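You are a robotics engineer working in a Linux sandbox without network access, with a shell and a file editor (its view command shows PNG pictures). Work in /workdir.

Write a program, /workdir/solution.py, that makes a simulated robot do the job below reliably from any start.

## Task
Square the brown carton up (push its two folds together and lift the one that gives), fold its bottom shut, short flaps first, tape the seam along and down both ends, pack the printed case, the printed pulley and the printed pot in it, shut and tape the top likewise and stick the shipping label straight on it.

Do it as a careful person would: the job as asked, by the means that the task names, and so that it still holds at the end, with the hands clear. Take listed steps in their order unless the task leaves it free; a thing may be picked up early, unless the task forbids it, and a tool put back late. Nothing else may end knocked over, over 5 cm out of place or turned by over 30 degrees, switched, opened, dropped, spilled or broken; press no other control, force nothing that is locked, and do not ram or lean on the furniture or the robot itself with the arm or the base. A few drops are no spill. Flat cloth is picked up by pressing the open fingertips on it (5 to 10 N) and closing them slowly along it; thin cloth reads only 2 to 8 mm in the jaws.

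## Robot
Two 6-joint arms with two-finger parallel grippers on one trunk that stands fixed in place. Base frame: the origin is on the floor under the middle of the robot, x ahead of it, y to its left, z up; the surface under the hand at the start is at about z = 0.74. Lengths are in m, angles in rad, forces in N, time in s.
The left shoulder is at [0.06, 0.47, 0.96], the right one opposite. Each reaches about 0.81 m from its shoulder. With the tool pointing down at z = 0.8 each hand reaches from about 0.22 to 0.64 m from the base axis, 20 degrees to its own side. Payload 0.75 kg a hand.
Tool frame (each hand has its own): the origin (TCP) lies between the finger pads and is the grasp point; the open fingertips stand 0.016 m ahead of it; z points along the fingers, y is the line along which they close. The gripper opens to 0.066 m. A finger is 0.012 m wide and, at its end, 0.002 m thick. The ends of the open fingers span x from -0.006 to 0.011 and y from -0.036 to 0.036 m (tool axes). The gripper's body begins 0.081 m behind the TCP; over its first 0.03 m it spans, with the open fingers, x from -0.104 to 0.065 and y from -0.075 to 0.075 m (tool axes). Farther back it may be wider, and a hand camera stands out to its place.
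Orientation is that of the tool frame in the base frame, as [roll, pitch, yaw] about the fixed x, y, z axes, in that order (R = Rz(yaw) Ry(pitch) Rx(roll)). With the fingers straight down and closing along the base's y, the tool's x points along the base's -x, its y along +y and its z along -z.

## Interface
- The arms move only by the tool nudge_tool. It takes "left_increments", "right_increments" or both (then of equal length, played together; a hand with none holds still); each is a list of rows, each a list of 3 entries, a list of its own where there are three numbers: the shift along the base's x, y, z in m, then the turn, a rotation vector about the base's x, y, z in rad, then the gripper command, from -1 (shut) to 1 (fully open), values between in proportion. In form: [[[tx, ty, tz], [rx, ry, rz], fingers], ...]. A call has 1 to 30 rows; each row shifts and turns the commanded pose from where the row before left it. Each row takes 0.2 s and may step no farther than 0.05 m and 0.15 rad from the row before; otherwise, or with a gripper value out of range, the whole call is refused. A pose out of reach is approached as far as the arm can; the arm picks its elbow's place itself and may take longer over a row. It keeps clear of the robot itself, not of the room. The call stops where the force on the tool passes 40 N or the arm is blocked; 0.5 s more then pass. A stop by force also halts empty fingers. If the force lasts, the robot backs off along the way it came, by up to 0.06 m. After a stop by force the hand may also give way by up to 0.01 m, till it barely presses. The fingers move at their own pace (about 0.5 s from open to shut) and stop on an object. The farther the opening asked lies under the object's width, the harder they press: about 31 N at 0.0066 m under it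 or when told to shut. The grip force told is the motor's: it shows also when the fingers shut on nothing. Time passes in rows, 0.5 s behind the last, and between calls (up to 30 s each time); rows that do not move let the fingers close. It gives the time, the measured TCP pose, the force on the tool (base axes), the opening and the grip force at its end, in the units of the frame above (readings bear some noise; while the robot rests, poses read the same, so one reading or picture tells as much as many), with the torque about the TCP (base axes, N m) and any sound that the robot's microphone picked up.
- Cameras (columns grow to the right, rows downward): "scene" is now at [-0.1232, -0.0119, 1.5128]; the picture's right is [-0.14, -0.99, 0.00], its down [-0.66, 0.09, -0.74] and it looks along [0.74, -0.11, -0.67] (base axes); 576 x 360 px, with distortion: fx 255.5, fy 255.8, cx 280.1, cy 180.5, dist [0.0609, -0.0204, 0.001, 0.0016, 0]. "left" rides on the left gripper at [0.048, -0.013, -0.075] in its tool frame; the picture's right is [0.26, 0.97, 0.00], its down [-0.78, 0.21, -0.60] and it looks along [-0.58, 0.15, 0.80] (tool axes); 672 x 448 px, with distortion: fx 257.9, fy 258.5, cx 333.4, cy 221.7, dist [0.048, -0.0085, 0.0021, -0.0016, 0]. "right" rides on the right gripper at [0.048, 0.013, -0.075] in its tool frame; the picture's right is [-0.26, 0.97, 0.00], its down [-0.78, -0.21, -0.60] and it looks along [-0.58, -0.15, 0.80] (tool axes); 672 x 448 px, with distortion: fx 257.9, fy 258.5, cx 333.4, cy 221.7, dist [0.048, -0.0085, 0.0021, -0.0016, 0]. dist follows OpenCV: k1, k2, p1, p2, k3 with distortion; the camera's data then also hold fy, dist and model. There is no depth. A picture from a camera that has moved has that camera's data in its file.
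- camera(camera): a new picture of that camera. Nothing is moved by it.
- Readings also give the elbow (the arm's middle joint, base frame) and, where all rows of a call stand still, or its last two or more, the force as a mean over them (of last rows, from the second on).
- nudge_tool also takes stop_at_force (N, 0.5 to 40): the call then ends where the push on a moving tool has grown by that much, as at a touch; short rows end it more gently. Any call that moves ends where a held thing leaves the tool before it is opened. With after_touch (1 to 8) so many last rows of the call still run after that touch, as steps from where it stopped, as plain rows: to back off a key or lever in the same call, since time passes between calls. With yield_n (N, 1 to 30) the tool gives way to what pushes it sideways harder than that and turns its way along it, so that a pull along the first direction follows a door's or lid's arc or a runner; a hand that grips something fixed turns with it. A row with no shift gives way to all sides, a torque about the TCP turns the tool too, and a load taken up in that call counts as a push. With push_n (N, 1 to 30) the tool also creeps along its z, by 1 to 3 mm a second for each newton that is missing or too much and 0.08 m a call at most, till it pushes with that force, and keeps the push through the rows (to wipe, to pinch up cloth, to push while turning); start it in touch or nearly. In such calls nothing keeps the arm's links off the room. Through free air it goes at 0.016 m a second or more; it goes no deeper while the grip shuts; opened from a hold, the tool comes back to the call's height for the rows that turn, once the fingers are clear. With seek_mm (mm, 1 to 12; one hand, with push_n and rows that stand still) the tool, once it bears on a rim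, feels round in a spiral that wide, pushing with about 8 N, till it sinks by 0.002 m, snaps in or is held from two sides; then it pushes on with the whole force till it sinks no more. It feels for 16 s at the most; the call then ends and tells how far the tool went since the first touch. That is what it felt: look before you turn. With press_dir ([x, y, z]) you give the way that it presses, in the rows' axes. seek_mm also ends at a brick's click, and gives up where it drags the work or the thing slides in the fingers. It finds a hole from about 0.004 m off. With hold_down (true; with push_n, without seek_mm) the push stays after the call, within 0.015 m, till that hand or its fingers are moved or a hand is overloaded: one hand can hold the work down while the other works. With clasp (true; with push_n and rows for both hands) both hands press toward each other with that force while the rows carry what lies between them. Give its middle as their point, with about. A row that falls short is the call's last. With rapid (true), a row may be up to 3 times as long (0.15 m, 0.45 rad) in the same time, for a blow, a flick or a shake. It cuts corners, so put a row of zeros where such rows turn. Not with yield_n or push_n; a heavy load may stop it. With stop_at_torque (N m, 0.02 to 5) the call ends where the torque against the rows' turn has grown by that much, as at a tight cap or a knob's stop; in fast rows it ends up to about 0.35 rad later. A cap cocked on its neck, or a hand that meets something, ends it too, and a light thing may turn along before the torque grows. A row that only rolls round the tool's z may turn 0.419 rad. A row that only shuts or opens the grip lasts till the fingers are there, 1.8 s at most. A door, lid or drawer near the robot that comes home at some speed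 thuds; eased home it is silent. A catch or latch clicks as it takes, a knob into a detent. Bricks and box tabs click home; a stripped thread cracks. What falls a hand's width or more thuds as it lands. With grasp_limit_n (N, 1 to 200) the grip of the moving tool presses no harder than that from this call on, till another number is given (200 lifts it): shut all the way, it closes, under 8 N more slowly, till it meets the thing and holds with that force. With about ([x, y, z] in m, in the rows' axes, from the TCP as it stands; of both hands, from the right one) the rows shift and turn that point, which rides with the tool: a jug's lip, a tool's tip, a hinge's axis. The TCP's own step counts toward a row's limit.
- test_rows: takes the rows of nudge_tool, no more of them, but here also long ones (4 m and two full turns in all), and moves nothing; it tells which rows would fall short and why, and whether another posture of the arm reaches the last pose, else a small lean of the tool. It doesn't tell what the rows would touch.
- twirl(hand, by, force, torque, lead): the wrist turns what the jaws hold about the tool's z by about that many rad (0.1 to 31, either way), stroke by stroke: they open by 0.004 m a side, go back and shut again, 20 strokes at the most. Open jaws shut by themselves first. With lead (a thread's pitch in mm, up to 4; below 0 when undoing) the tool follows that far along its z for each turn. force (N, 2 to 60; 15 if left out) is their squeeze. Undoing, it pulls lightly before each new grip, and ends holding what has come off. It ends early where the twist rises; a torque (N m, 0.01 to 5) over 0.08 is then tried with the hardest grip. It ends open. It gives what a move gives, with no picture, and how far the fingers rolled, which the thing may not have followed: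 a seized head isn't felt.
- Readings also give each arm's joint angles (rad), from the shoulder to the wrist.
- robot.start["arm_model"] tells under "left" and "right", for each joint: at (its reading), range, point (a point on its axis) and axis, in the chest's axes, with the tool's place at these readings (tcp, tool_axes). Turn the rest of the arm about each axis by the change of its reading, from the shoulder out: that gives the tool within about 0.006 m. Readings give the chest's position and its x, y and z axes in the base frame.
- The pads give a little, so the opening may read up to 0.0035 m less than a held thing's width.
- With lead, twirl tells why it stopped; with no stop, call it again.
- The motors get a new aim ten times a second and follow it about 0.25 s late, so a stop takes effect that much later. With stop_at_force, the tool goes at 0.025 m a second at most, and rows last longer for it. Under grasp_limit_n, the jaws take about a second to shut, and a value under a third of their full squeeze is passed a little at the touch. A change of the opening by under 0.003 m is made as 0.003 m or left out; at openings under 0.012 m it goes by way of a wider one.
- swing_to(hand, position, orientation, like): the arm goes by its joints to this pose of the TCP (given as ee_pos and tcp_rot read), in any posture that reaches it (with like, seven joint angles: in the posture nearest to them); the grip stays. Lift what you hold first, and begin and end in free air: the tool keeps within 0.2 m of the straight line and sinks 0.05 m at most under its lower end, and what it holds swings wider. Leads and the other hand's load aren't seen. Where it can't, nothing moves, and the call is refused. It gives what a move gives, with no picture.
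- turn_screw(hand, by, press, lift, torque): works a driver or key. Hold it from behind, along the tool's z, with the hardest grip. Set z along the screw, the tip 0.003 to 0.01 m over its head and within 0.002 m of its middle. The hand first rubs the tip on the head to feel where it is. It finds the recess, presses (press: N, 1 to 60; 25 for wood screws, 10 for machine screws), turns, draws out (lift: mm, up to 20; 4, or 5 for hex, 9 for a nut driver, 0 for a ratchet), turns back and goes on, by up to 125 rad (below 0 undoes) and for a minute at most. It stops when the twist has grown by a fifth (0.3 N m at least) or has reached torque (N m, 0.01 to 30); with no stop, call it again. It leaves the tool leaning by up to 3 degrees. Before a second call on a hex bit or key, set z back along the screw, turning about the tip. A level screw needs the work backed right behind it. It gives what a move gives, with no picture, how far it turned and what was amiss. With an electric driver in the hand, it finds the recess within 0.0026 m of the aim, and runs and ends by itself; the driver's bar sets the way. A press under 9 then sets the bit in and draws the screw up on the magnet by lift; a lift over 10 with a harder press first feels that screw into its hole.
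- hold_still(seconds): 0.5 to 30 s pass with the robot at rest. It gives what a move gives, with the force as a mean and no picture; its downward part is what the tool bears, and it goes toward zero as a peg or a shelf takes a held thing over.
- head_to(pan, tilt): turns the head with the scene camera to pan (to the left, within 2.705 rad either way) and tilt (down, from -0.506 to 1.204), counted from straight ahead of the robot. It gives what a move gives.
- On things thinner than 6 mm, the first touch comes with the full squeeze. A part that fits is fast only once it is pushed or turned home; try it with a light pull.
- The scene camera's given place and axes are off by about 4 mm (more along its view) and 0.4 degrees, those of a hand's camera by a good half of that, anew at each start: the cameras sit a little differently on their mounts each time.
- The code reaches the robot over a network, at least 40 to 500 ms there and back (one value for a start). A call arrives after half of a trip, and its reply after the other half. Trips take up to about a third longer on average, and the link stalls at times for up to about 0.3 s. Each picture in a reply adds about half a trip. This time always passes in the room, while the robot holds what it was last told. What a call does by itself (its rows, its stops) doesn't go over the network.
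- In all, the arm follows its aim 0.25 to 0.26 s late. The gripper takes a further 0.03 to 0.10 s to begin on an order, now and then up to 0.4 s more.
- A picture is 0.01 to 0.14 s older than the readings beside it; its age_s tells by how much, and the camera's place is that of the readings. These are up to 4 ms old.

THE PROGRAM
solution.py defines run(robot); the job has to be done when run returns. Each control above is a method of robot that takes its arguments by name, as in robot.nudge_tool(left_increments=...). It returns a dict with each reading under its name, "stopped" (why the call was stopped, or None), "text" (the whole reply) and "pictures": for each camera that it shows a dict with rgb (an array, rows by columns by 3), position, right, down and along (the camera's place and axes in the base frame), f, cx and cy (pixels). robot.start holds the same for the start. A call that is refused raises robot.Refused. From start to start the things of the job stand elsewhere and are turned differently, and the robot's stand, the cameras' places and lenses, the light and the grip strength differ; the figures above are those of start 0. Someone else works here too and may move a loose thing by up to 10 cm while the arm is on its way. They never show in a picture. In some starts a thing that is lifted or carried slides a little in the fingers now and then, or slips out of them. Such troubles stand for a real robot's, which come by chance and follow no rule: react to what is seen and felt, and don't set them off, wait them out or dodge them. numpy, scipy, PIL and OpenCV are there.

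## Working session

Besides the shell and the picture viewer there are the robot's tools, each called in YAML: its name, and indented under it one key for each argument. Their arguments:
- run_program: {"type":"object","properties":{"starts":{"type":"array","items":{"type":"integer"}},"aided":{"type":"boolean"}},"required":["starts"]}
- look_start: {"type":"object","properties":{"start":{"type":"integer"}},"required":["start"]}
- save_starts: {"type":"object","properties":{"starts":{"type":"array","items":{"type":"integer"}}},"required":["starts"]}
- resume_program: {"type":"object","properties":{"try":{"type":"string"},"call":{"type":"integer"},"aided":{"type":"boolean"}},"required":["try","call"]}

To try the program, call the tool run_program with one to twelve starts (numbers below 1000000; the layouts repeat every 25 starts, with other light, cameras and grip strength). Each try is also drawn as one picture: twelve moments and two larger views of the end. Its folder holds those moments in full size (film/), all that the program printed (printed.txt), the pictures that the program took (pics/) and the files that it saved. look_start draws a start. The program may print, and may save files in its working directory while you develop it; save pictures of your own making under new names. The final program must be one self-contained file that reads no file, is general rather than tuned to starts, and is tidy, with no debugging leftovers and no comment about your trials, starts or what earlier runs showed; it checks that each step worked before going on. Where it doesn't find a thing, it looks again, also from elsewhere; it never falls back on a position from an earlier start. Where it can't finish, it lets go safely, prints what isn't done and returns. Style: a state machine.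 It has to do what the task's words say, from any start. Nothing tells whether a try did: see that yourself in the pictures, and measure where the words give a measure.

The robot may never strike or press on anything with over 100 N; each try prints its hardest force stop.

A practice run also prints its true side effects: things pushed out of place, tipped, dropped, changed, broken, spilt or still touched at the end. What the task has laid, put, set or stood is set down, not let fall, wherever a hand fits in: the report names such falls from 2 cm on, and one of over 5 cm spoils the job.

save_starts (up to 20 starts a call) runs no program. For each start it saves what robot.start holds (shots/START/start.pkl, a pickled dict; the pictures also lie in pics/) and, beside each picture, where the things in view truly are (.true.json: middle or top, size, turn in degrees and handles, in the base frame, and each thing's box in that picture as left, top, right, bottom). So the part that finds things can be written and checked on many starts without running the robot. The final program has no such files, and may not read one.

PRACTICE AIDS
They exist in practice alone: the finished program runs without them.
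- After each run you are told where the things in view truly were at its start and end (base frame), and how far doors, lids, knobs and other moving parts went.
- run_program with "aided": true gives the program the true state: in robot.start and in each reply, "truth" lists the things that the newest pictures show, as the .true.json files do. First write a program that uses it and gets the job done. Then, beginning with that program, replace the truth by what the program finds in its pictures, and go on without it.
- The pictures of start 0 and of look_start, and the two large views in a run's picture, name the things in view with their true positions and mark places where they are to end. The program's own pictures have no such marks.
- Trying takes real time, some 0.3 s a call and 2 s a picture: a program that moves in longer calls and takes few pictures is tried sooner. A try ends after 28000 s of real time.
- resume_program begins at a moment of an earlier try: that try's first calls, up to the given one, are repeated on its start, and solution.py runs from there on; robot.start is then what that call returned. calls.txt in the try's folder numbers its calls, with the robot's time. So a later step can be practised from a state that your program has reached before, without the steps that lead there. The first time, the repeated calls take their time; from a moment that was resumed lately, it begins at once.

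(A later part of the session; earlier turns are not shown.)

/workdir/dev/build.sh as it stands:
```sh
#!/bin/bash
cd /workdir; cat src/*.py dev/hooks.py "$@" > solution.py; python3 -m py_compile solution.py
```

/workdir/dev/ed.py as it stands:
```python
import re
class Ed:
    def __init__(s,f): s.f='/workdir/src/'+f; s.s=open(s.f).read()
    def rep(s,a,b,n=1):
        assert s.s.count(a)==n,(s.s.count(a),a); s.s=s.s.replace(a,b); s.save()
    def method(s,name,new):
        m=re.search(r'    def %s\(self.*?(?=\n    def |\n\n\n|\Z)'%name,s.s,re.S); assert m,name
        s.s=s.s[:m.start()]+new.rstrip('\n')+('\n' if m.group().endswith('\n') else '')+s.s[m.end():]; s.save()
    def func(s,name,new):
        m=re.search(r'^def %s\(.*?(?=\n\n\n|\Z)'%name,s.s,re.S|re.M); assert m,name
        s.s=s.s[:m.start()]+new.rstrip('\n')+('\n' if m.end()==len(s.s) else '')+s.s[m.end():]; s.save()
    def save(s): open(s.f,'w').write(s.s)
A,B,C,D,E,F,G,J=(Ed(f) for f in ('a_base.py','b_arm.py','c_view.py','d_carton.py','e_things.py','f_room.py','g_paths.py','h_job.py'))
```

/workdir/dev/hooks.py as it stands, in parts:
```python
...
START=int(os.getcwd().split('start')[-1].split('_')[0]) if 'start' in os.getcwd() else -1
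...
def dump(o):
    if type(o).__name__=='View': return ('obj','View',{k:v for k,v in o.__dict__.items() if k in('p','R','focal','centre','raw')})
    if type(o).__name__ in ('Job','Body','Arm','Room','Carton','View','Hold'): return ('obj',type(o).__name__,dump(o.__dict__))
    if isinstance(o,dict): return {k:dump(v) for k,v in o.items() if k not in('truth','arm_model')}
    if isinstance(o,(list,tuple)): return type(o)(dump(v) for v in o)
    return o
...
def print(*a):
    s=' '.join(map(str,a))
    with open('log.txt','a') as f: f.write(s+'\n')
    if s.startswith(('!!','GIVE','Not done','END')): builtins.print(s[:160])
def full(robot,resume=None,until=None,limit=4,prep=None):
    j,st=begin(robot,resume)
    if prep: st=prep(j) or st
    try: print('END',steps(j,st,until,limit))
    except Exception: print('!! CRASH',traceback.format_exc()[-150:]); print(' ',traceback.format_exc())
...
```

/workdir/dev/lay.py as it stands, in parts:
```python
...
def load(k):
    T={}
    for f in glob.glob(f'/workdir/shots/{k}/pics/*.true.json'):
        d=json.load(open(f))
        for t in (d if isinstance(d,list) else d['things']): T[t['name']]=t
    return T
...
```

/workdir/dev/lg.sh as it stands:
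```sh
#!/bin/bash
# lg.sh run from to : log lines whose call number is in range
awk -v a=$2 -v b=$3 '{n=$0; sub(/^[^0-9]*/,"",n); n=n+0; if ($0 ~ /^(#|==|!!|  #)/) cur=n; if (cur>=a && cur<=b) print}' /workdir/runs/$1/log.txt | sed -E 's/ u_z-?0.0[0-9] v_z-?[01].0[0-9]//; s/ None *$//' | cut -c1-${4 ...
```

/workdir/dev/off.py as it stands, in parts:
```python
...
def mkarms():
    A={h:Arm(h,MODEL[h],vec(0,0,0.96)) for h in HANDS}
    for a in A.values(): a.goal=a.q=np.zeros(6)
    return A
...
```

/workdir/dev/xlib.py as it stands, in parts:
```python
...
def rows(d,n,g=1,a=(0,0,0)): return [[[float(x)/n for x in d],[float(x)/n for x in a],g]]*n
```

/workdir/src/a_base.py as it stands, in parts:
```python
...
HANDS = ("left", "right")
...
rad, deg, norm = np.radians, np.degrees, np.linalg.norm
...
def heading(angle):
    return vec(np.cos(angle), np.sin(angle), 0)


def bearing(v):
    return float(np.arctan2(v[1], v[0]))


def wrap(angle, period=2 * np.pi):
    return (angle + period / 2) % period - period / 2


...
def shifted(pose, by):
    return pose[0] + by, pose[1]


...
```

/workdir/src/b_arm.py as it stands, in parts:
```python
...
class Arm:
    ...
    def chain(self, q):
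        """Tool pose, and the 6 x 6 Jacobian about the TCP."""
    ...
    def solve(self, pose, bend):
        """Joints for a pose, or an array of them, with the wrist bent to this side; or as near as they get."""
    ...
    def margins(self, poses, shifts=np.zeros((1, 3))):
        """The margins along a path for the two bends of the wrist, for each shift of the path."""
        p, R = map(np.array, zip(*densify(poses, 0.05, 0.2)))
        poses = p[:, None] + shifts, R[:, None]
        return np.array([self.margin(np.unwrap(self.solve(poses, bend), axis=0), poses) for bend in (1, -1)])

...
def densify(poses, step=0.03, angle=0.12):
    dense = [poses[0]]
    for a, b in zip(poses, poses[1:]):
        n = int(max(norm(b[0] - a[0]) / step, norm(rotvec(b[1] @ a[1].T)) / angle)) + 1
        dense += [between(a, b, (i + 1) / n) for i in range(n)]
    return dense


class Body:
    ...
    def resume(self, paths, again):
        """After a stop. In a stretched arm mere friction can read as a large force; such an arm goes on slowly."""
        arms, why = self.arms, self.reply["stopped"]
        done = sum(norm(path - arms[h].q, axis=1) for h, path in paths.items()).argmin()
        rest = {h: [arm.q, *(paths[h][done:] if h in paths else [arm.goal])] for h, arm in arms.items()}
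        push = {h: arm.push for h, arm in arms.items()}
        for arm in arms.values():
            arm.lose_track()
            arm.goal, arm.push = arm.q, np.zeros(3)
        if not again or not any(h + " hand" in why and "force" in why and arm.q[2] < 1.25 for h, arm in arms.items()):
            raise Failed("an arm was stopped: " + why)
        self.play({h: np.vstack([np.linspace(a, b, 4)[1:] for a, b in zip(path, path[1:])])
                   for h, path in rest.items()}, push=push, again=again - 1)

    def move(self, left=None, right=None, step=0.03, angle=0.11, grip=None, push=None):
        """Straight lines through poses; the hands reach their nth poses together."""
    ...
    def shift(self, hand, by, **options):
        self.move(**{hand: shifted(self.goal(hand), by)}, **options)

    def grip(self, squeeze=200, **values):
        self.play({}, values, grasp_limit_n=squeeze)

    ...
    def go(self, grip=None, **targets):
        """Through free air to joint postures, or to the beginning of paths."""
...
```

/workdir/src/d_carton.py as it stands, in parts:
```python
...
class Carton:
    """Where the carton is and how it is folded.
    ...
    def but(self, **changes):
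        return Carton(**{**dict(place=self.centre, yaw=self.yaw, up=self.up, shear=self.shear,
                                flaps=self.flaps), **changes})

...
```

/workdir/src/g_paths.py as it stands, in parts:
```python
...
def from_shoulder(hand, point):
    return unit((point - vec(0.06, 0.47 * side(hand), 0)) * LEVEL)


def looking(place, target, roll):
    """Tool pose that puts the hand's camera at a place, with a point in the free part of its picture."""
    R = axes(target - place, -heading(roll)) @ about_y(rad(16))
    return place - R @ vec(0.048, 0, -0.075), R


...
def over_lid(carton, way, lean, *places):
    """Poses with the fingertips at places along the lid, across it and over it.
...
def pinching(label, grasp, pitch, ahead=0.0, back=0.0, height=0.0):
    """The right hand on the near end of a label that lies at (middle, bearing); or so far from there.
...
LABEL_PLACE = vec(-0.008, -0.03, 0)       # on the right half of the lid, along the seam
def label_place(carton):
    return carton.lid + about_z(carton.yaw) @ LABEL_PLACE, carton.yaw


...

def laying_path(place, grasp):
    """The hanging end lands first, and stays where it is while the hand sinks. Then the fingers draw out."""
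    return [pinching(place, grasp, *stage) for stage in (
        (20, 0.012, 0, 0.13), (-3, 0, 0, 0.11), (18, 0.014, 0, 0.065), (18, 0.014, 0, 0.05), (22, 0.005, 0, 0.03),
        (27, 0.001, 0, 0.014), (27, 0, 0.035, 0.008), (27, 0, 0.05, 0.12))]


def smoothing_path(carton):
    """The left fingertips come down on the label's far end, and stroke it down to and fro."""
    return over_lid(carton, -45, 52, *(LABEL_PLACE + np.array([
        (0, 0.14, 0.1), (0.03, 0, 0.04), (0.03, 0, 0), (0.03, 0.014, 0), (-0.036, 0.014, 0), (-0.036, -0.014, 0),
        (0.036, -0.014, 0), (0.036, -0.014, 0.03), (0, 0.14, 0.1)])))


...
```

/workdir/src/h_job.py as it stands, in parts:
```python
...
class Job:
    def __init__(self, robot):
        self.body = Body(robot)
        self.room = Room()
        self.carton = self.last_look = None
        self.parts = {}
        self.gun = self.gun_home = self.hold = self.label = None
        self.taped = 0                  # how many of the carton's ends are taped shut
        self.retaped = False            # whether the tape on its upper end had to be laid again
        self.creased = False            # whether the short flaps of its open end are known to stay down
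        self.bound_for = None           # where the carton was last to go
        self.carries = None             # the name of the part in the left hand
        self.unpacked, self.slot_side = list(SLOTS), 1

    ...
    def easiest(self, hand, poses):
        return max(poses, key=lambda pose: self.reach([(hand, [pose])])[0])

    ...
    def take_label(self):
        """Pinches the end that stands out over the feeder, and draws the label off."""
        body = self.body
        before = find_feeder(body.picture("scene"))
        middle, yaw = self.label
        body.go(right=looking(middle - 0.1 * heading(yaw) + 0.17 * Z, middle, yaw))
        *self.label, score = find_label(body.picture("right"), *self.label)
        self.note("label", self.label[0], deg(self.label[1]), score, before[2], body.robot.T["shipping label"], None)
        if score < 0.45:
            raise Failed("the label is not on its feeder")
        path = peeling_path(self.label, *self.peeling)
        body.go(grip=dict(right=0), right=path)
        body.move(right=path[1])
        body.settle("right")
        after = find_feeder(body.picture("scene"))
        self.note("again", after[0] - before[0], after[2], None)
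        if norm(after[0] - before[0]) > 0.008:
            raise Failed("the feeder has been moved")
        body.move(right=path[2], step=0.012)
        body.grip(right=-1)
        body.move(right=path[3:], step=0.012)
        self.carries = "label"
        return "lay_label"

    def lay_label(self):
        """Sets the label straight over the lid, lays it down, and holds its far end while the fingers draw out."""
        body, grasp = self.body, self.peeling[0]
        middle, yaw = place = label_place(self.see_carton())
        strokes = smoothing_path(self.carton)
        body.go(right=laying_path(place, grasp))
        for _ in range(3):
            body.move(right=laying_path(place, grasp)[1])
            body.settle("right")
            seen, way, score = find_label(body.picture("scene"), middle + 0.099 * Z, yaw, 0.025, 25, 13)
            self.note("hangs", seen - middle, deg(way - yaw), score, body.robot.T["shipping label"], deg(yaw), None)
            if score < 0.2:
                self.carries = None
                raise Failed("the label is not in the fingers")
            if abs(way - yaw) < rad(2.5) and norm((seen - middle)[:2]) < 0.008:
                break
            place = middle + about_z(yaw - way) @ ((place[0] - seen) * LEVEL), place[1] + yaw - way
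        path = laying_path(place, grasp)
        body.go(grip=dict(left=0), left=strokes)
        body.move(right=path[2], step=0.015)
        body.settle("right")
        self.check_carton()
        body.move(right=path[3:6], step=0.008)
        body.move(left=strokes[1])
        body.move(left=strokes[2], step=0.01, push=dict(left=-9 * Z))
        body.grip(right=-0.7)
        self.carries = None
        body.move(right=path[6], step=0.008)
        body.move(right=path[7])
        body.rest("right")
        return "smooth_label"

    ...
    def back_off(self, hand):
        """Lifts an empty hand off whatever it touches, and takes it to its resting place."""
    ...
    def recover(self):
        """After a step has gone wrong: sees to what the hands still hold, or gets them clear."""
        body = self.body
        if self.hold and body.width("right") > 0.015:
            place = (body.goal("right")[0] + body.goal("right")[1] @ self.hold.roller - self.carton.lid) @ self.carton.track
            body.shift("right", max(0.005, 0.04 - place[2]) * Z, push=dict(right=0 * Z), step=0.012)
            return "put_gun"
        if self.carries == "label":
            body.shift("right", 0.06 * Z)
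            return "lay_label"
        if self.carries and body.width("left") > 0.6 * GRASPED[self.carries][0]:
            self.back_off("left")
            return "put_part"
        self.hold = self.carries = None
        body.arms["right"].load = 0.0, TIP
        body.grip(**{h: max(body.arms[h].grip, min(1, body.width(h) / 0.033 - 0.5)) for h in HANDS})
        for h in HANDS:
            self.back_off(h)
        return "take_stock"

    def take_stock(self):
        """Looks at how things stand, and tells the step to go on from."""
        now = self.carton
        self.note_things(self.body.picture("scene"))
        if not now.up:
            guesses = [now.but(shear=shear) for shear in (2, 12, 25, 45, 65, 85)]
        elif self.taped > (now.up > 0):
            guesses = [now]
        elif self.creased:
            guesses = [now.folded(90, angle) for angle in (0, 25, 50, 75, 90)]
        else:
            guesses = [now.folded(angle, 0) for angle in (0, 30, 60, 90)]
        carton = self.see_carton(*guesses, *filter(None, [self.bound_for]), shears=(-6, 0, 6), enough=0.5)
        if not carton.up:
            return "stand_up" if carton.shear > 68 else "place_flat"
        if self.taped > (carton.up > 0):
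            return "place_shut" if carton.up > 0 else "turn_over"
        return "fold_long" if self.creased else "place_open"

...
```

```bash
cd /workdir && cat > /tmp/a.py <<'E'
exec(open('/workdir/dev/off.py').read())
from scipy.spatial import cKDTree
def box(xs,ys,zs):
    return np.array(list(itertools.product(*(np.linspace(min(a),max(a),int((max(a)-min(a))/0.008)+2) for a in (xs,ys,zs)))))
def hand(w):
    return np.vstack([box([-0.003,0.011],[-w,w],[-0.01,0.016]),box([-0.009,0.02],[-w-0.012,w+0.012],[-0.022,-0.05]),box([-0.02,0.02],[-w-0.02,w+0.02],[-0.05,-0.08]),box([-0.022,0.022],[-0.075,0.075],[-0.081,-0.125]),box([0.02,0.065],[-0.025,0.025],[-0.067,-0.09]),box([-0.104,-0.02],[-0.024,0.024],[-0.105,-0.14]),box([-0.035,0.035],[-0.035,0.035],[-0.125,-0.23])])
c=Carton((0.41,-0.06),rad(-30),1,90,((90,90),(90,90)))
S=smoothing_path(c); L=lambda k:cKDTree(S[k][0]+hand(0.018)@S[k][1].T)
for grasp in itertools.product((15,25,35,45),(1,-1)):
    P=laying_path(label_place(c),grasp)
    d=lambda k,poses:[int(1e3*L(k).query(p+hand(0.006)@R.T)[0].min()) for p,R in poses]
    alt=[P[6],shifted(P[6],-0.02*c.u*0-0.09*c.n+0.04*Z)]
    print(grasp,d(0,P[1:6]),d(1,P[5:6]),d(2,densify(P[5:])),d(2,densify(alt)))
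E
OMP_NUM_THREADS=1 python3 /tmp/a.py
```

```text
(15, 1) [111, 110, 117, 124, 129] [17] [2, 5, 17, 4, 2, 14, 36] [17, 32, 47, 63, 82]
(15, -1) [105, 87, 90, 96, 97] [13] [4, 6, 17, 4, 2, 14, 36] [17, 32, 47, 63, 82]
(25, 1) [122, 123, 128, 138, 143] [26] [10, 12, 26, 11, 7, 20, 41] [26, 39, 52, 69, 88]
(25, -1) [122, 113, 116, 121, 121] [22] [12, 15, 26, 11, 7, 20, 41] [26, 39, 52, 69, 88]
(35, 1) [123, 124, 129, 138, 146] [32] [13, 21, 33, 17, 12, 25, 46] [33, 44, 58, 74, 94]
(35, -1) [123, 124, 129, 138, 146] [32] [13, 23, 33, 17, 12, 25, 46] [33, 44, 58, 74, 94]
(45, 1) [124, 125, 130, 139, 147] [36] [13, 27, 39, 23, 15, 29, 50] [39, 50, 63, 80, 100]
(45, -1) [124, 125, 130, 139, 147] [36] [13, 27, 39, 23, 15, 29, 50] [39, 50, 63, 80, 100]
```

```bash
cd /workdir && cat >> /tmp/a.py <<'E'
arms=mkarms()
for way,lean,ahead in ((-45,52,0.03),(-60,52,0.03),(-70,52,0.03),(-60,45,0.035),(-60,55,0.036),(-55,50,0.036)):
    def sp(c): return over_lid(c, way, lean, *(LABEL_PLACE + np.array([
        (0, 0.14, 0.1), (ahead, 0, 0.04), (ahead, 0, 0), (0.03, 0.014, 0), (-0.036, 0.014, 0), (-0.036, -0.014, 0),
        (0.036, -0.014, 0), (0.036, -0.014, 0.03), (0, 0.14, 0.1)])))
    S=sp(c); o=[]
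    for grasp in itertools.product((15,25,35),(1,-1)):
        P=laying_path(label_place(c),grasp); o.append(d(2,P[5:6])[0])
    print(way,lean,ahead,o,np.array([arms['left'].margins(sp(c.but(place=p,yaw=rad(y)))).max() for p in ((0.41,-0.06),(0.45,-0.06),(0.40,0.02)) for y in (-40,-25,-10)]))
E
OMP_NUM_THREADS=1 python3 /tmp/a.py | tail -6
```

```text
-45 52 0.03 [2, 4, 10, 12, 13, 13] [ 0.33  0.05 -0.03  0.3   0.11 -0.05  0.4   0.16 -0.06]
-60 52 0.03 [25, 25, 26, 26, 27, 27] [0.28 0.33 0.05 0.1  0.26 0.13 0.5  0.39 0.14]
-70 52 0.03 [31, 31, 32, 32, 33, 33] [ 0.13  0.29  0.24 -0.15  0.12  0.27  0.42  0.51  0.29]
-60 45 0.035 [25, 27, 30, 30, 31, 31] [ 0.24  0.34  0.16 -0.02  0.16  0.24  0.51  0.35  0.1 ]
-60 55 0.036 [25, 28, 30, 30, 31, 31] [0.28 0.34 0.06 0.15 0.27 0.11 0.5  0.42 0.2 ]
-55 50 0.036 [18, 20, 23, 25, 25, 25] [ 0.32  0.24 -0.01  0.18  0.28  0.07  0.54  0.28  0.03]
```

```bash
cd /workdir && python3 - <<'E'
exec(open('/workdir/dev/ed.py').read())
G.func('laying_path','''def laying_path(place, grasp):
    """The hanging end lands first, and stays where it is while the hand sinks. Then the fingers draw out."""
    path = [pinching(place, grasp, *stage) for stage in (
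        (20, 0.012, 0, 0.13), (-3, 0, 0, 0.11), (18, 0.014, 0, 0.065), (18, 0.014, 0, 0.05), (22, 0.005, 0, 0.03),
        (27, 0.001, 0, 0.014), (27, 0, 0.035, 0.008))]
    return path + [shifted(path[-1], 0.09 * heading(place[1] - np.pi / 2) + 0.06 * Z)]
''')
G.rep("over_lid(carton, -45, 52, *(LABEL_PLACE","over_lid(carton, -60, 50, *(LABEL_PLACE")
J.rep('''        body.go(right=looking(middle - 0.1 * heading(yaw) + 0.17 * Z, middle, yaw))
''','''        body.go(right=self.easiest("right", [
            looking(middle - back * heading(way) + height * Z, middle, way)
            for back, height in ((0.1, 0.17), (0.14, 0.15), (0.17, 0.13))
            for way in (yaw, bearing(from_shoulder("right", middle)))]))
''')
J.rep('''        body.grip(right=-0.7)
        self.carries = None
''','''        self.carries, self.labelled = None, True
        body.grip(right=-0.7)
''')
J.rep('''        strokes = smoothing_path(self.carton)
        body.move(left=strokes[3:-2], step=0.008)
''','''        strokes = smoothing_path(self.carton)
        if not body.arms["left"].push.any():
            body.go(grip=dict(left=0), left=strokes)
            body.move(left=strokes[1:3], step=0.015, push=dict(left=-9 * Z))
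        body.move(left=strokes[3:-2], step=0.008)
''')
J.rep('''            return "place_shut" if carton.up > 0 else "turn_over"
''','''            return "smooth_label" if self.labelled else "place_shut" if carton.up > 0 else "turn_over"
''')
J.rep('''        self.bound_for = None           #''','''        self.labelled = False           # whether the label has been laid on the lid
        self.bound_for = None           #''')
J.rep('''            body.shift("right", 0.06 * Z)
            return "lay_label"''','''            self.back_off("right")
            self.back_off("left")
            return "lay_label"''')
B.rep('''        if not again or not any(h + " hand" in why and "force" in why and arm.q[2] < 1.25 for h, arm in arms.items()):
''','''        if not (again and doubtful and "force" in why and "other arm" not in why):
''')
B.rep('''        push = {h: arm.push for h, arm in arms.items()}
''','''        push = {h: arm.push for h, arm in arms.items()}
        doubtful = any(h + " hand" in why and (arm.q[2] < 1.25 or arm.push.any() or arm.load[0]) for h, arm in arms.items())
''')
B.rep('''"""After a stop. In a stretched arm mere friction can read as a large force; such an arm goes on slowly."""''','''"""After a stop. In a stretched or loaded arm mere friction can read as a large force; it goes on slowly."""''')
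E
cat > /tmp/x.py <<'E'
def run(robot): full(robot,{24:('122_start24',520),19:('122_start19',498)}[START],None,2)
E
dev/build.sh /tmp/x.py
```

```text
(no output)
```

resume_program:
  try: "runs/122_start24"
  call: 520
  aided: true

```text
start 24: the program ran to its end; ended at 990 s after 25 calls; force stops 0; side effects: none; picture: runs/124_start24/film.png
truly, at the start (base frame, m): printed case middle [0.569, 0.336, 0.763], turned 153.0 degrees; brown carton inside top [0.457, -0.09, 0.818], turned -107.0 degrees; printed pulley middle [0.518, 0.256, 0.764], turned 147.0 degrees; printed pot middle [0.467, 0.176, 0.769], turned 147.0 degrees; shipping label middle [0.655, -0.334, 0.815], turned -85.0 degrees; brown carton back bottom flap middle [0.371, -0.22, 0.751], turned to 0.0 degrees (shut 90.0, open 0.0); brown carton left bottom flap middle [0.428, -0.044, 0.748], turned to 0.0 degrees (shut 90.0, open 0.0); brown carton front bottom flap middle [0.414, -0.077, 0.742], turned to 0.0 degrees (shut 90.0, open 0.0); brown carton back wall middle [0.456, -0.246, 0.751], turned to 178.0 degrees (shut 90.0, open 0.0); parts board middle [0.518, 0.256, 0.744], turned 147.0 degrees; brown carton left wall middle [0.509, -0.069, 0.748], turned to 2.0 degrees (shut 90.0, open 0.0); brown carton back top flap middle [0.541, -0.272, 0.751], turned to 0.0 degrees (shut 90.0, open 0.0); brown carton front top flap middle [0.584, -0.128, 0.742], turned to 0.0 degrees (shut 90.0, open 0.0); brown carton left top flap middle [0.591, -0.093, 0.748], turned to 0.0 degrees (shut 90.0, open 0.0)
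truly, at the end (base frame, m): brown carton middle [0.38, -0.132, 0.792], turned 151.0 degrees; printed case middle [0.433, -0.036, 0.757], turned -115.0 degrees; brown carton inside top [0.417, -0.065, 0.748], turned 151.0 degrees; printed pulley middle [0.374, -0.09, 0.761], turned 55.0 degrees; printed pot middle [0.42, -0.111, 0.766], turned 139.0 degrees; shipping label middle [0.386, -0.081, 0.845], turned -119.0 degrees; red tape gun middle [0.493, -0.558, 0.769], turned 18.0 degrees
truly, parts that move: brown carton back bottom flap turns from 90 (shut) to 0 (open) degrees: 0 at the start, -6.5 to 91 on the way, 90 at the end; brown carton left bottom flap turns from 90 (shut) to 0 (open) degrees: 0 at the start, 0 to 172 on the way, 89.7 at the end; brown carton front bottom flap turns from 90 (shut) to 0 (open) degrees: 0 at the start, -2.5 to 91.3 on the way, 90 at the end; brown carton back wall turns from 90 (shut) to 0 (open) degrees: 178 at the start, 45 to 178 on the way, 90.7 at the end; brown carton left wall turns from 90 (shut) to 0 (open) degrees: 2 at the start, 2 to 135 on the way, 89.3 at the end; brown carton back top flap turns from 90 (shut) to 0 (open) degrees: 0 at the start, -1 to 90.9 on the way, 90.6 at the end; brown carton front top flap turns from 90 (shut) to 0 (open) degrees: 0 at the start, -1.6 to 91 on the way, 90.7 at the end; brown carton left top flap turns from 90 (shut) to 0 (open) degrees: 0 at the start, 0 to 172 on the way, 96.2 at the end
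END None
```

resume_program:
  try: "runs/122_start19"
  call: 498
  aided: true

```text
start 19: the program ran to its end; ended at 1008 s after 33 calls; force stops 0; side effects: none; picture: runs/125_start19/film.png
truly, at the start (base frame, m): brown carton middle [0.418, 0.105, 0.742], turned -94.0 degrees; printed case middle [0.49, 0.423, 0.763], turned -115.0 degrees; brown carton inside top [0.374, 0.108, 0.818], turned -94.0 degrees; printed pulley middle [0.571, 0.374, 0.764], turned -121.0 degrees; printed pot middle [0.652, 0.325, 0.769], turned -121.0 degrees; shipping label middle [0.667, -0.184, 0.815], turned -108.0 degrees; brown carton back bottom flap middle [0.32, -0.039, 0.751], turned to 0.0 degrees (shut 90.0, open 0.0); brown carton front bottom flap middle [0.329, 0.111, 0.742], turned to 0.0 degrees (shut 90.0, open 0.0); brown carton back wall middle [0.409, -0.044, 0.751], turned to 178.0 degrees (shut 90.0, open 0.0); brown carton left bottom flap middle [0.335, 0.145, 0.748], turned to 0.0 degrees (shut 90.0, open 0.0); brown carton left wall middle [0.42, 0.14, 0.748], turned to 2.0 degrees (shut 90.0, open 0.0); brown carton back top flap middle [0.498, -0.05, 0.751], turned to 0.0 degrees (shut 90.0, open 0.0); brown carton front top flap middle [0.507, 0.1, 0.742], turned to 0.0 degrees (shut 90.0, open 0.0); brown carton left top flap middle [0.505, 0.135, 0.748], turned to 0.0 degrees (shut 90.0, open 0.0); parts board middle [0.571, 0.374, 0.744], turned -121.0 degrees; red tape gun middle [0.441, -0.27, 0.769], turned 3.0 degrees
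truly, at the end (base frame, m): brown carton middle [0.374, -0.044, 0.792], turned 153.0 degrees; printed case middle [0.422, 0.053, 0.757], turned -115.0 degrees; printed pulley middle [0.367, -0.001, 0.761], turned 133.0 degrees; printed pot middle [0.413, -0.022, 0.766], turned 124.0 degrees; shipping label middle [0.378, 0.005, 0.845], turned -117.0 degrees
truly, parts that move: brown carton back bottom flap turns from 90 (shut) to 0 (open) degrees: 0 at the start, -7.3 to 90.5 on the way, 90 at the end; brown carton front bottom flap turns from 90 (shut) to 0 (open) degrees: 0 at the start, -2.3 to 90.8 on the way, 90 at the end; brown carton back wall turns from 90 (shut) to 0 (open) degrees: 178 at the start, 45 to 178 on the way, 92.3 at the end; brown carton left bottom flap turns from 90 (shut) to 0 (open) degrees: 0 at the start, 0 to 172 on the way, 89.7 at the end; brown carton left wall turns from 90 (shut) to 0 (open) degrees: 2 at the start, 2 to 135 on the way, 87.7 at the end; brown carton back top flap turns from 90 (shut) to 0 (open) degrees: 0 at the start, 0 to 90.5 on the way, 90.3 at the end; brown carton front top flap turns from 90 (shut) to 0 (open) degrees: 0 at the start, -1.5 to 90.5 on the way, 90.4 at the end; brown carton left top flap turns from 90 (shut) to 0 (open) degrees: 0 at the start, 0 to 172 on the way, 95.3 at the end
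END None
```

```bash
cd /workdir && dev/lg.sh 122_start23 425 505 150 | awk 'NR<14 || NR%2==0'; sed -n 418,432p runs/122_start23/log.txt | cut -c1-160
```

```text
#425 [-104   20] at[-96   4  17] lack[  9 -12 -19] st0 true[-100    8   14] lean4 side0 yaw0 piv51 M0.38 w21.6
#426 [-102   12] at[-93  -1  14] lack[  4 -12  -7] st0 true[-100    3   10] lean8 side0 yaw-0 piv51 rip M0.46 w21.6
#427 sight [0 1 0] 0 0.615
#428 [-92  12] at[-90  -9  19] lack[ 2 -6  2] st-1 true[-97  -2  16] lean8 side1 yaw1 piv52 M-0.07 w21.6
#429 [-82  12] at[-80  -2  30] lack[ 1 -5 12] st-1 true[-88   2  26] lean8 side1 yaw1 piv51 M0.05 w21.6
#430 sight [0 0 0] 1.08 0.72
#431 [-72  12] at[-70  -1  33] lack[ 0 -4 17] st0 true[-78   1  28] lean8 side2 yaw3 piv52 M0.09 w21.6
#432 [-62  12] at[-60  -3  27] lack[-1 -2 16] st0 true[-69  -1  23] lean7 side3 yaw2 piv51 M0.19 w21.6
#433 [-97  12] at[-98  -2  29] lack[-1 -1 17] st0 true[-107    5   25] lean7 side2 yaw-1 piv52 M-0.06 w21.6
#434 [-87  12] at[-87   0  21] lack[-1 -1 12] st0 true[-96   5  17] lean7 side3 yaw-1 piv52 M0.32 w21.6
#435 [-77  12] at[-77   0  16] lack[-1 -1  7] st0 true[-84   5  13] lean7 side3 yaw-2 piv52 M0.33 w21.6
#436 [-67  12] at[-68  -1  15] lack[-1  0  5] st0 true[-76   4  11] lean7 side3 yaw-1 piv51 M0.32 w21.6
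#437 [-57  12] at[-57   0  15] lack[-1  0  4] st0 true[-64   3  11] lean7 side3 yaw1 piv51 M0.30 w21.6
#438 [-97  12] at[-95  -2  15] lack[-2  1  3] st0 true[-105   -1   10] lean7 side3 yaw2 piv51 M-0.04 w21.6
#440 [-77  12] at[-77   0  14] lack[1 0 2] st0 true[-87   3  10] lean8 side3 yaw3 piv52 rip M0.25 w21.6
#442 [-57  12] at[-58  -1  14] lack[2 1 2] st0 true[-67   2  10] lean8 side3 yaw3 piv52 M0.22 w21.6
#444 sight [0 0 0] 2.16 0.629
#446 [-27  12] at[-26   0  15] lack[ 0 -1  2] st-0 true[-32   1  11] lean7 side3 yaw4 piv51 M0.21 w21.6
#448 sight [0 1 0] 2.16 0.62
#450 [-42  12] at[-43  -3  15] lack[0 1 3] st-1 true[-50  -2  13] lean7 side3 yaw4 piv51 M-0.01 w21.6
#452 [-22  12] at[-22   1  14] lack[ 0 -1  2] st-1 true[-29   2  10] lean8 side3 yaw3 piv51 M0.31 w21.6
#454 [-42  12] at[-40  -4  14] lack[-2  2  2] st-1 true[-48  -2  10] lean7 side3 yaw2 piv51 M-0.01 w21.6
#456 [-22  12] at[-23   1  14] lack[0 1 2] st-1 true[-31   2  10] lean8 side3 yaw6 piv52 M0.26 w21.6
#458 [-2 12] at[-2  0 14] lack[1 1 2] st-1 true[-7  2 11] lean9 side3 yaw3 piv52 M0.22 w21.6
#460 sight [0 0 0] 2.7 0.625
#462 [-42  12] at[-42   0  18] lack[-1  0  4] st-0 true[-50   4  13] lean7 side2 yaw1 piv52 M-0.08 w21.6
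#464 [-22  12] at[-23   1  13] lack[0 0 2] st-0 true[-30   2  10] lean8 side3 yaw3 piv52 M0.25 w21.6
#466 [-42  12] at[-40  -3  15] lack[-1  2  3] st-0 true[-48  -1  10] lean7 side3 yaw2 piv52 M-0.07 w21.6
#468 [-22  12] at[-21   0  14] lack[0 1 2] st-0 true[-27   2  10] lean7 side3 yaw2 piv51 M0.28 w21.6
#470 [-2 12] at[-2  1 14] lack[-1  1  2] st-0 true[-9  2 11] lean9 side3 yaw4 piv52 rip M0.24 w21.6
#472 [18 12] at[19 -1 14] lack[-1  1  2] st-0 true[14  2 10] lean9 side3 yaw2 piv52 M0.22 w21.6
#474 sight [0 1 0] 2.16 0.633
#478 [38 12] at[38  4 10] lack[-2 -1 -2] st-1 true[35  8 12] lean10 side2 yaw0 piv52 M0.17 w21.6
#480 [13 12] at[15 -1 10] lack[-3  0 -1] st-1 true[10  3 12] lean9 side3 yaw2 piv52 M0.30 w21.6
#482 [33 12] at[33  1 10] lack[-3  0 -2] st-1 true[28  2 10] lean10 side3 yaw3 piv52 M0.27 w21.6
#484 [ 3 12] at[ 2 -4  9] lack[-4  2 -3] st-1 true[-5 -3 11] lean9 side3 yaw4 piv52 M-0.04 w21.6
#486 [23 12] at[23  1  9] lack[-2  2 -3] st-1 true[18  2 10] lean9 side3 yaw3 piv51 M0.18 w21.6
#488 [43 12] at[46 -1  9] lack[-4  1 -3] st-1 true[46  1 10] lean13 side3 yaw4 piv52 M0.22 w21.6
#490 [63 12] at[64  2 22] lack[-7 -1  6] st-1 true[95  4 10] lean30 side1 yaw2 piv52 rip M-0.34 w21.6
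#492 [83 12] at[98 -5 19] lack[-17   1   9] st-1 true[133  -5  -1] lean34 side1 yaw-1 piv51 M0.27 w21.6
#494 [97 12] at[96  1 24] lack[-16  -3  11] st-1 true[115   2  13] lean40 side1 yaw1 piv52 M0.53 w21.6
#496 [111  12] at[111   0  25] lack[-17  -3  11] st-1 true[130   0  14] lean40 side1 yaw1 piv51 M0.48 w21.6
#498 [125  12] at[124  -1  24] lack[-16  -2  11] st-1 true[144   1  13] lean40 side1 yaw1 piv52 M0.53 w21.6
#500 [139  12] at[140   0  24] lack[-16  -2  11] st-1 true[158   1  13] lean40 side1 yaw1 piv52 M0.41 w21.6
#502 [153  12] at[153   1  25] lack[-17  -2  11] st-1 true[172   1  13] lean40 side1 yaw2 piv52 M0.37 w21.6
== #502 t=806 recover
#632 [115 -49] at[115   0 -49] lack[-12  -8   2] st0 true[125   2 -49] lean55 side-1 yaw0 piv47 rip M0.90 w22.1
#633 [144 -49] at[133  -3 -43] lack[-5 -6 -2] st0 true[142   0 -43] lean57 side0 yaw0 piv47 M0.47 w22.1
  #634>> heard: snap
#635 off goal[144   0  52] read[142   6  52] true[162  10  49] lean28 side0 yaw1 piv48 C[-10  -4]y-1 snap M0.17 w22.1
== #635 t=1003 put_gun
  #640>> heard: thud
!! FAILED 640 put_gun an arm was stopped: stopped in row 13 (right hand): the force on the tool passed its limit at 40 N (the readings are from after the stop);
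== #640 t=1020 recover
== #641 t=1022 put_gun
== #657 t=1055 check_tape
#663 see C[427 -77]y-21s90 0.452 
#664 feeder [ 626 -231  815] 1.22 None 
#664 tape [10  8  8  7] 0.143 22 [14 14 14 13] 
== #664 t=1069 place_shut
#664 goal C[420 -70]y-40s90 ((25, -1), 42) 
```

```bash
cd /workdir && dev/lg.sh 122_start23 398 425 130 | awk 'NR%2==1'; cat > /tmp/a.py <<'E'
exec(open('/workdir/dev/off.py').read())
r=sys.argv[1]; f=open(f'/workdir/runs/{r}/log.pkl','rb'); L=[]
try:
    while 1: L.append(pickle.load(f))
except EOFError: pass
arms=mkarms(); a=arms['right']
L=[l for l in L if l[0]=='right']
names=[l.split() for l in open(f'/workdir/runs/{r}/calls.txt')]
idx=[int(n[0]) for n in names if n[0].isdigit() and n[-1]!='camera']
print(len(L),len(idx))
for n,l in zip(idx,L):
    if n in map(int,sys.argv[2:]):
        qc=a.solve(l[1],np.sign(l[2][4])); print(n,l[2],'err',(1e3*wrap(l[2]-qc)).round().astype(int),l[3],l[4],l[5])
E
python3 /tmp/a.py 122_start23 404 408 412 416 420 422 424 425 426 428 429 431 434 436 486 488 489 490 491 492 494 498
```

```text
== #398 t=686 aim_gun
#401 [-150   35] at[-157   13   52] lack[  4  -8 -10] st0 true[-155    2   48] lean8 side-1 yaw-1 piv51 M0.35 w21.6
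#403 [-150   35] at[-153    7   53] lack[  6 -12 -21] st0 true[-153    8   52] lean10 side-1 yaw0 piv51 M0.31 w21.6
== #404 t=691 tape_first_half
#406 [-148  -36] at[-148    2  -35] lack[  7 -14 -25] st0 true[-145    3  -38] lean0 side0 yaw-1 piv51 M0.32 w21.6
#408 [-142  -36] at[-139   -1  -40] lack[  5 -13 -15] st0 true[-136    1  -42] lean-0 side1 yaw-1 piv50 M-0.06 w21.6
#410 [-136  -36] at[-136    0  -36] lack[  4 -12 -14] st0 true[-134    0  -39] lean0 side1 yaw0 piv51 M0.30 w21.6
#412 [-130  -36] at[-131    0  -36] lack[  4 -12 -14] st0 true[-129    1  -38] lean0 side1 yaw0 piv51 M0.26 w21.6
#414 [-124  -36] at[-129   -1  -35] lack[ 10 -11 -14] st0 true[-129    0  -39] lean1 side1 yaw0 piv50 M-0.05 w21.6
#416 [-118  -36] at[-124   -2  -35] lack[ 18  -9 -15] st0 true[-129   -1  -39] lean4 side1 yaw2 piv51 M-0.45 w21.8
#418 [-117  -43] at[-120   -1  -43] lack[ 23  -7 -16] st0 true[-129    0  -47] lean5 side1 yaw1 piv51 M-0.75 w21.8
#420 [-117  -20] at[-118    0  -19] lack[ 25  -7 -16] st0 true[-127    6  -23] lean6 side0 yaw-1 piv51 M-0.93 w22.1
#422 [-117    0] at[-117    0    0] lack[ 25  -7 -17] st0 true[-128    6   -5] lean7 side0 yaw-0 piv51 M-0.94 w22.1
#424 [-117   20] at[-102    4   26] lack[ 14 -10 -21] st0 true[-108   10   21] lean3 side-1 yaw-1 piv52 M-0.02 w21.6
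582 584
408 [ 0.44  0.65  0.9   0.46  1.13 -0.81] err [-2 36  7  5 -2 -1] [0.7, 0.8, -10.1] [0.24, -0.15, -0.1] [ 1. -1. -1. -1.  1.  1.]
412 [ 0.45  0.61  0.95  0.45  1.1  -0.81] err [ -4  38 -16  -2  11  -3] [22.5, 10.4, -1.0] [-0.05, 0.21, 0.15] [ 1. -1.  1. -1. -1.  1.]
416 [ 0.49  0.55  1.06  0.42  1.03 -0.82] err [-12  30 -15 -19   3 -34] [22.5, 7.7, -0.6] [-0.27, -0.49, 0.22] [ 1. -1.  1. -1. -1.  1.]
420 [ 0.5   0.54  0.98  0.4   1.1  -0.78] err [-12  32  -8 -21  -5 -42] [2.8, -2.8, -10.7] [-0.02, -0.99, 0.09] [ 1. -1. -1. -1.  1.  1.]
422 [ 0.5   0.54  0.92  0.39  1.16 -0.74] err [ -8  24  -5 -19  -4 -34] [-0.4, -3.1, -9.7] [-0.04, -0.74, 0.04] [ 0.63 -0.52 -1.   -1.    1.    1.  ]
424 [ 0.53  0.5   0.96  0.37  1.14 -0.7 ] err [  0  43 -35  -1  21  10] [19.9, 9.9, 2.4] [0.0, 0.42, 0.09] [ 1. -1.  1. -1. -1. -1.]
425 [ 0.57  0.42  1.11  0.3   1.03 -0.7 ] err [  2   5 -38  11  17  11] [13.1, 8.6, 9.7] [0.05, 0.48, 0.1] [ 1.   -1.    1.   -1.   -1.   -0.94]
426 [ 0.58  0.41  1.09  0.29  1.08 -0.72] err [ 1  6 -8 -3 10  4] [-8.2, -6.3, -10.7] [0.18, -0.16, -0.12] [ 1.   -1.   -1.   -0.25  1.   -1.  ]
428 [ 0.6   0.41  1.05  0.28  1.1  -0.68] err [  1  -2 -12   2  12  -2] [-11.7, -8.3, -11.6] [0.33, -0.09, -0.07] [ 1.   -0.61 -1.   -1.    1.    1.  ]
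429 [ 0.62  0.41  1.04  0.24  1.11 -0.61] err [  2  23 -22   0  16   2] [-2.1, -1.2, -8.2] [0.23, 0.0, 0.0] [ 1. -1. -1. -1.  1.  1.]
431 [ 0.64  0.41  1.05  0.22  1.11 -0.59] err [  6  38 -31  -6  15   7] [16.8, 10.8, 1.3] [0.13, 0.15, 0.05] [ 1.   -1.    0.96 -1.    1.    1.  ]
434 [ 0.61  0.47  0.99  0.24  1.13 -0.62] err [  1  47 -38   1  24   2] [17.9, 12.6, 1.8] [-0.04, 0.38, 0.12] [ 1. -1.  1. -1. -1.  1.]
436 [ 0.65  0.41  1.1   0.22  1.07 -0.59] err [  2  32 -32  -3  22   6] [15.5, 9.7, 3.2] [-0.06, 0.35, 0.11] [ 1. -1.  1. -1. -1.  1.]
486 [ 0.87  0.25  1.35  0.06  0.93 -0.38] err [  3  22 -33  -6  20   1] [9.8, 11.0, 3.9] [-0.17, 0.38, 0.03] [ 1. -1.  1. -1. -1.  1.]
488 [ 1.14  0.17  1.49 -0.36  0.85 -0.  ] err [  8  15 -36 -11  28 -24] [6.8, 11.6, 3.8] [-0.32, 0.13, -0.1] [ 1.   -1.    1.   -1.   -0.98  1.  ]
489 [ 1.32  0.18  1.55 -0.68  0.88  0.27] err [  7 -33 -35 -19  19 -55] [1.5, -0.1, 5.8] [0.01, -0.38, 0.22] [ 1.  1.  1. -1.  1.  1.]
490 [ 1.45  0.22  1.57 -0.87  0.95  0.44] err [  6 -36 -27 -27  12 -68] [1.2, 1.4, 8.7] [-0.2, -0.6, 0.17] [ 1.    1.    0.81 -1.    1.    1.  ]
491 [ 1.47  0.23  1.55 -0.83  0.98  0.48] err [  9  -8 -12  -3  16 -27] [-0.1, -10.1, -7.2] [0.36, 0.14, 0.24] [ 1.    0.21 -1.    1.    1.    0.23]
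492 [ 1.49  0.26  1.54 -0.93  1.    0.48] err [  8 -13 -16  12  14 -36] [0.1, -12.2, -4.8] [0.35, 0.4, 0.22] [ 1.  1. -1. -1.  1.  1.]
494 [ 1.52  0.26  1.53 -0.94  1.03  0.5 ] err [ 10 -14 -15  12  17 -37] [0.1, -12.6, -6.1] [0.31, 0.45, 0.22] [ 1.  1. -1. -1.  1.  1.]
498 [ 1.58  0.3   1.48 -0.94  1.09  0.52] err [ 10 -13 -17   5  19 -40] [0.6, -13.4, -6.3] [0.32, 0.35, 0.26] [ 1.    1.   -1.   -0.24  1.    1.  ]
```

```bash
cd /workdir && dev/lg.sh 122_start23 372 404 190; grep -c "out of reach" runs/122*/log.txt runs/117*/log.txt; python3 /tmp/a.py 122_start23 $(seq 380 2 406)
```

```text
#373 near l:lag[-3 -1 -1] F[ 1  1 18] r:lag[ 2 -2  2] F[ -9 -11   3]  T:[422 -77 792] y156 s88 B90/90/90/90 T94/95/38/90
#374 near l:lag[-3 -1 -1] F[ 2 -8 13] r:lag[1 1 0] F[ 5  7 12]  T:[422 -77 792] y156 s88 B90/90/90/90 T94/95/90/90
#377 both l:lag[-5  4 -1] F[-5  5 25] r:lag[ 1  0 -1] F[ 6  5 13]  T:[422 -78 792] y156 s88 B90/90/90/90 T94/95/90/90
#379 held l:lag[-4  3 -1] F[-3  5 23] r:lag[-3  0  5] F[-5  0 -7]  T:[422 -79 792] y156 s88 B90/90/90/90 T94/95/90/90
#380 see C[423 -70]y-17s90 0.46  T:[422 -79 792] y156 s88 B90/90/90/90 T94/95/90/90
== #380 t=650 take_gun
#383 gun [-12 -10   0] 16.4 [0.433, -0.404, 0.769] 16
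#386 gun [ 0 -1  0] 16.2 [0.433, -0.404, 0.769] 16
#388 gun width 0.0218 13.1
== #398 t=686 aim_gun
#399 seam C[421 -76]y-24s90 0.39  T:[422 -80 792] y156 s88 T94/95/90/90
#401 [-150   35] at[-157   13   52] lack[  4  -8 -10] st0 true[-155    2   48] lean8 side-1 yaw-1 piv51 M0.35 w21.6
#402 sight [  0 -15  -3] -0.541 0.68
#403 [-150   35] at[-153    7   53] lack[  6 -12 -21] st0 true[-153    8   52] lean10 side-1 yaw0 piv51 M0.31 w21.6
#404 sight [0 0 0] -1.08 0.673
== #404 t=691 tape_first_half
runs/122_start17/log.txt:0
runs/122_start19/log.txt:0
runs/122_start20/log.txt:0
runs/122_start21/log.txt:0
runs/122_start23/log.txt:0
runs/122_start24/log.txt:0
runs/117_start17/log.txt:0
runs/117_start18/log.txt:0
runs/117_start19/log.txt:0
runs/117_start20/log.txt:0
runs/117_start21/log.txt:0
runs/117_start22/log.txt:0
582 584
382 [ 0.12  0.1   2.02 -0.02  1.04  2.89] err [-3 -7 13  3  8 -8] [-8.8, -2.1, 0.2] [-0.12, 0.26, 0.05] [ 1.  1. -1.  1. -1.  1.]
384 [ 0.11  0.24  2.17 -0.02  0.75  2.96] err [  4 -12  -3   3  18  -3] [2.3, 0.7, 5.2] [-0.02, 0.24, -0.05] [-1.  1.  1.  1. -1.  1.]
388 [ 0.11  0.39  2.19 -0.02  0.59  2.96] err [-1 -2 -2  5  8 -1] [0.2, 0.8, 3.0] [0.11, -0.09, 0.05] [-1.  1.  1. -1. -1.  1.]
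390 [ 0.11  0.12  2.12 -0.03  0.92  2.96] err [-1 36 17  2  0 -1] [0.3, 0.9, -11.4] [-0.16, -0.2, 0.05] [-1. -1. -1. -1.  1.  1.]
392 [ 0.11  0.04  2.04 -0.02  1.08  2.96] err [-3 40 11  3  5 -3] [-0.3, -0.2, -12.2] [-0.17, -0.08, 0.05] [-1. -1. -1. -1.  1.  1.]
394 [ 0.14  0.13  1.86 -0.06  1.38  2.99] err [ 0  0 18  5 -6 -3] [-9.9, -1.7, -5.9] [-0.04, -0.02, 0.0] [ 1.  1. -1. -1.  1.  1.]
396 [ 0.15  0.15  1.68 -0.08  1.64  3.  ] err [ 2 42 16  0 -4 12] [1.0, -0.2, -10.5] [-0.09, -0.15, -0.01] [ 1.   -1.   -1.   -0.99  1.   -1.  ]
398 [ 0.48  0.71  0.52  0.37  1.36 -0.8 ] err [  4  12  17 -11   1  14] [-20.4, -10.1, -13.3] [0.1, -0.08, -0.13] [-1.  1. -1.  1.  1. -1.]
400 [ 0.47  0.54  0.8   0.33  1.2  -0.75] err [  4  53 -43   3  23   1] [23.2, 11.3, 4.5] [-0.02, 0.39, 0.16] [-1. -1.  1. -1. -1.  1.]
406 [ 0.43  0.65  0.93  0.47  1.1  -0.84] err [ 0 36 -5 -3  2  4] [22.6, 10.1, -0.9] [-0.13, 0.29, 0.12] [ 0.22 -1.    1.    1.   -1.   -1.  ]
```

```bash
cd /workdir && cat > /tmp/b.py <<'E'
exec(open('/workdir/dev/off.py').read())
arms=mkarms(); rows=[]
for r in sorted(glob.glob('/workdir/runs/122_*')+glob.glob('/workdir/runs/117_*')+glob.glob('/workdir/runs/112_*')):
    f=open(r+'/log.pkl','rb'); L=[]
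    try:
        while 1: L.append(pickle.load(f))
    except EOFError: pass
    o=r[-11:]
    for h in HANDS:
        a=arms[h]; D=[]; last=None
        for l in L:
            if l[0]!=h: continue
            if last is not None and np.abs(l[2]-last).max()>0.003:
                qc=a.solve(l[1],np.sign(l[2][4])); J=a.chain(l[2])[1]
                D.append(np.r_[l[2],wrap(l[2]-qc),l[5],J[2],np.r_[l[3],l[4]]@J,l[2]-last])
            last=l[2]
        D=np.array(D); rows.append((r,h,D))
        for j in (1,2):
            for w in (1,-1):
                m=(D[:,12+j]*w>0.99)&(D[:,30+j]*w>0.004); o+=f' {h[0]}{j}{"+-"[w<0]}'+str((1e3*np.percentile(D[m,6+j],(10,50,90))).round().astype(int))
    print(o)
pickle.dump(rows,open('/tmp/rows.pkl','wb'))
D=np.vstack([d for r,h,d in rows if h=='right'])
for j in (1,2):
  for w in (1,-1):
    m=(D[:,12+j]*w>0.99)&(D[:,30+j]*w>0.004)
    print(j,w,[ (b,int(1e3*np.median(D[m&(abs(D[:,2]-b)<0.15),6+j])), round(float(np.median(D[m&(abs(D[:,2]-b)<0.15),24+j])),1)) for b in (0.7,1.0,1.3,1.6,1.9,2.2)])
E
OMP_NUM_THREADS=1 python3 /tmp/b.py | cut -c1-220
```

```text
112_start10 l1+[-12   5  12] l1-[16 39 52] l2+[-12  -1   3] l2-[ 6 14 24] r1+[-16  -4   9] r1-[20 36 55] r2+[-7  1 15] r2-[11 21 37]
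112_start11 l1+[-20   0  10] l1-[18 38 51] l2+[-14  -3   7] l2-[ 5 16 26] r1+[-16   2  19] r1-[26 44 72] r2+[-21 -14   0] r2-[-3  8 19]
112_start12 l1+[-12   2   9] l1-[16 32 52] l2+[-25 -10   4] l2-[-3 16 30] r1+[-14   0  14] r1-[20 36 59] r2+[-8  1 16] r2-[ 9 22 39]
112_start13 l1+[-36   2   8] l1-[17 43 48] l2+[-22 -12   1] l2-[ 6 13 18] r1+[-19  -6   4] r1-[13 40 50] r2+[-3  6 14] r2-[15 25 35]
112_start14 l1+[-37   5  12] l1-[18 45 50] l2+[-28 -12  -3] l2-[ 5 13 18] r1+[-13  -1  13] r1-[21 49 64] r2+[-8  7 25] r2-[ 9 29 50]
112_start16 l1+[-24   1   8] l1-[18 44 49] l2+[-18  -4   2] l2-[ 7 15 20] r1+[-13  -3   9] r1-[20 47 58] r2+[-8  0  6] r2-[ 7 15 22]
117_start17 l1+[-33   3   9] l1-[20 46 57] l2+[-23 -10   3] l2-[ 4 12 21] r1+[-8  2 18] r1-[27 49 70] r2+[-21  -3   8] r2-[ 0 16 32]
117_start18 l1+[-17   1  10] l1-[17 38 49] l2+[-16  -3   4] l2-[ 7 14 23] r1+[-9  1 16] r1-[27 42 64] r2+[-15  -6   1] r2-[ 8 16 25]
117_start19 l1+[-33   4  12] l1-[18 43 49] l2+[-28 -13  -4] l2-[-1  7 15] r1+[-11   1  11] r1-[22 45 69] r2+[-16  -2   9] r2-[ 0 15 29]
117_start20 l1+[-32   2   9] l1-[17 39 49] l2+[-16  -7   1] l2-[ 9 18 26] r1+[-14   4  17] r1-[28 49 70] r2+[-18  -6  12] r2-[ 4 14 37]
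117_start21 l1+[-32   5  13] l1-[21 48 54] l2+[-28 -13  -2] l2-[ 1  8 17] r1+[-15  -3  12] r1-[21 33 63] r2+[-15  -3   7] r2-[ 5 17 29]
117_start22 l1+[-8  5 10] l1-[16 38 51] l2+[-17  -6  -1] l2-[ 7 14 19] r1+[-11   1  13] r1-[27 38 66] r2+[-15  -7   3] r2-[ 4 12 22]
122_start17 l1+[-8  2  7] l1-[20 31 50] l2+[-11  -5   2] l2-[ 6 17 25] r1+[-9 -3  8] r1-[16 23 41] r2+[-7  1  8] r2-[10 14 22]
122_start19 l1+[-9  5 10] l1-[16 41 50] l2+[-12  -3   5] l2-[ 5 17 27] r1+[-11   0  12] r1-[21 43 66] r2+[-11  -2   6] r2-[ 7 17 28]
122_start20 l1+[-15   4  10] l1-[15 42 51] l2+[-14  -3   4] l2-[ 6 14 23] r1+[-8  2 16] r1-[25 42 74] r2+[-16   2  15] r2-[ 0 17 34]
122_start21 l1+[-17   3  10] l1-[20 41 54] l2+[-18  -9   1] l2-[-5  8 20] r1+[-14   4  23] r1-[22 40 76] r2+[-30 -14  -2] r2-[-13  10  18]
122_start23 l1+[-15   4  10] l1-[19 45 56] l2+[-22  -9   3] l2-[ 0 12 20] r1+[-23  -1  10] r1-[23 35 67] r2+[-39 -12   0] r2-[-15  12  21]
122_start24 l1+[-9  1  9] l1-[22 43 55] l2+[-17  -4   1] l2-[ 4 14 23] r1+[-15  -2   8] r1-[22 40 63] r2+[-9 -1  5] r2-[ 8 16 26]
1 1 [(0.7, 8, 2.4), (1.0, 2, 1.0), (1.3, 0, -0.3), (1.6, 0, -0.8), (1.9, -1, -0.3), (2.2, -1, -1.1)]
1 -1 [(0.7, 67, 3.5), (1.0, 59, 1.7), (1.3, 43, 1.5), (1.6, 44, 3.0), (1.9, 33, 1.1), (2.2, 33, 2.5)]
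2 1 [(0.7, -7, -1.5), (1.0, -4, -3.0), (1.3, 0, -2.8), (1.6, 1, -1.9), (1.9, 0, -2.5), (2.2, -1, -1.6)]
2 -1 [(0.7, 15, 4.1), (1.0, 15, 3.9), (1.3, 20, 3.5), (1.6, 18, 2.8), (1.9, 16, 3.1), (2.2, 16, 2.7)]
```

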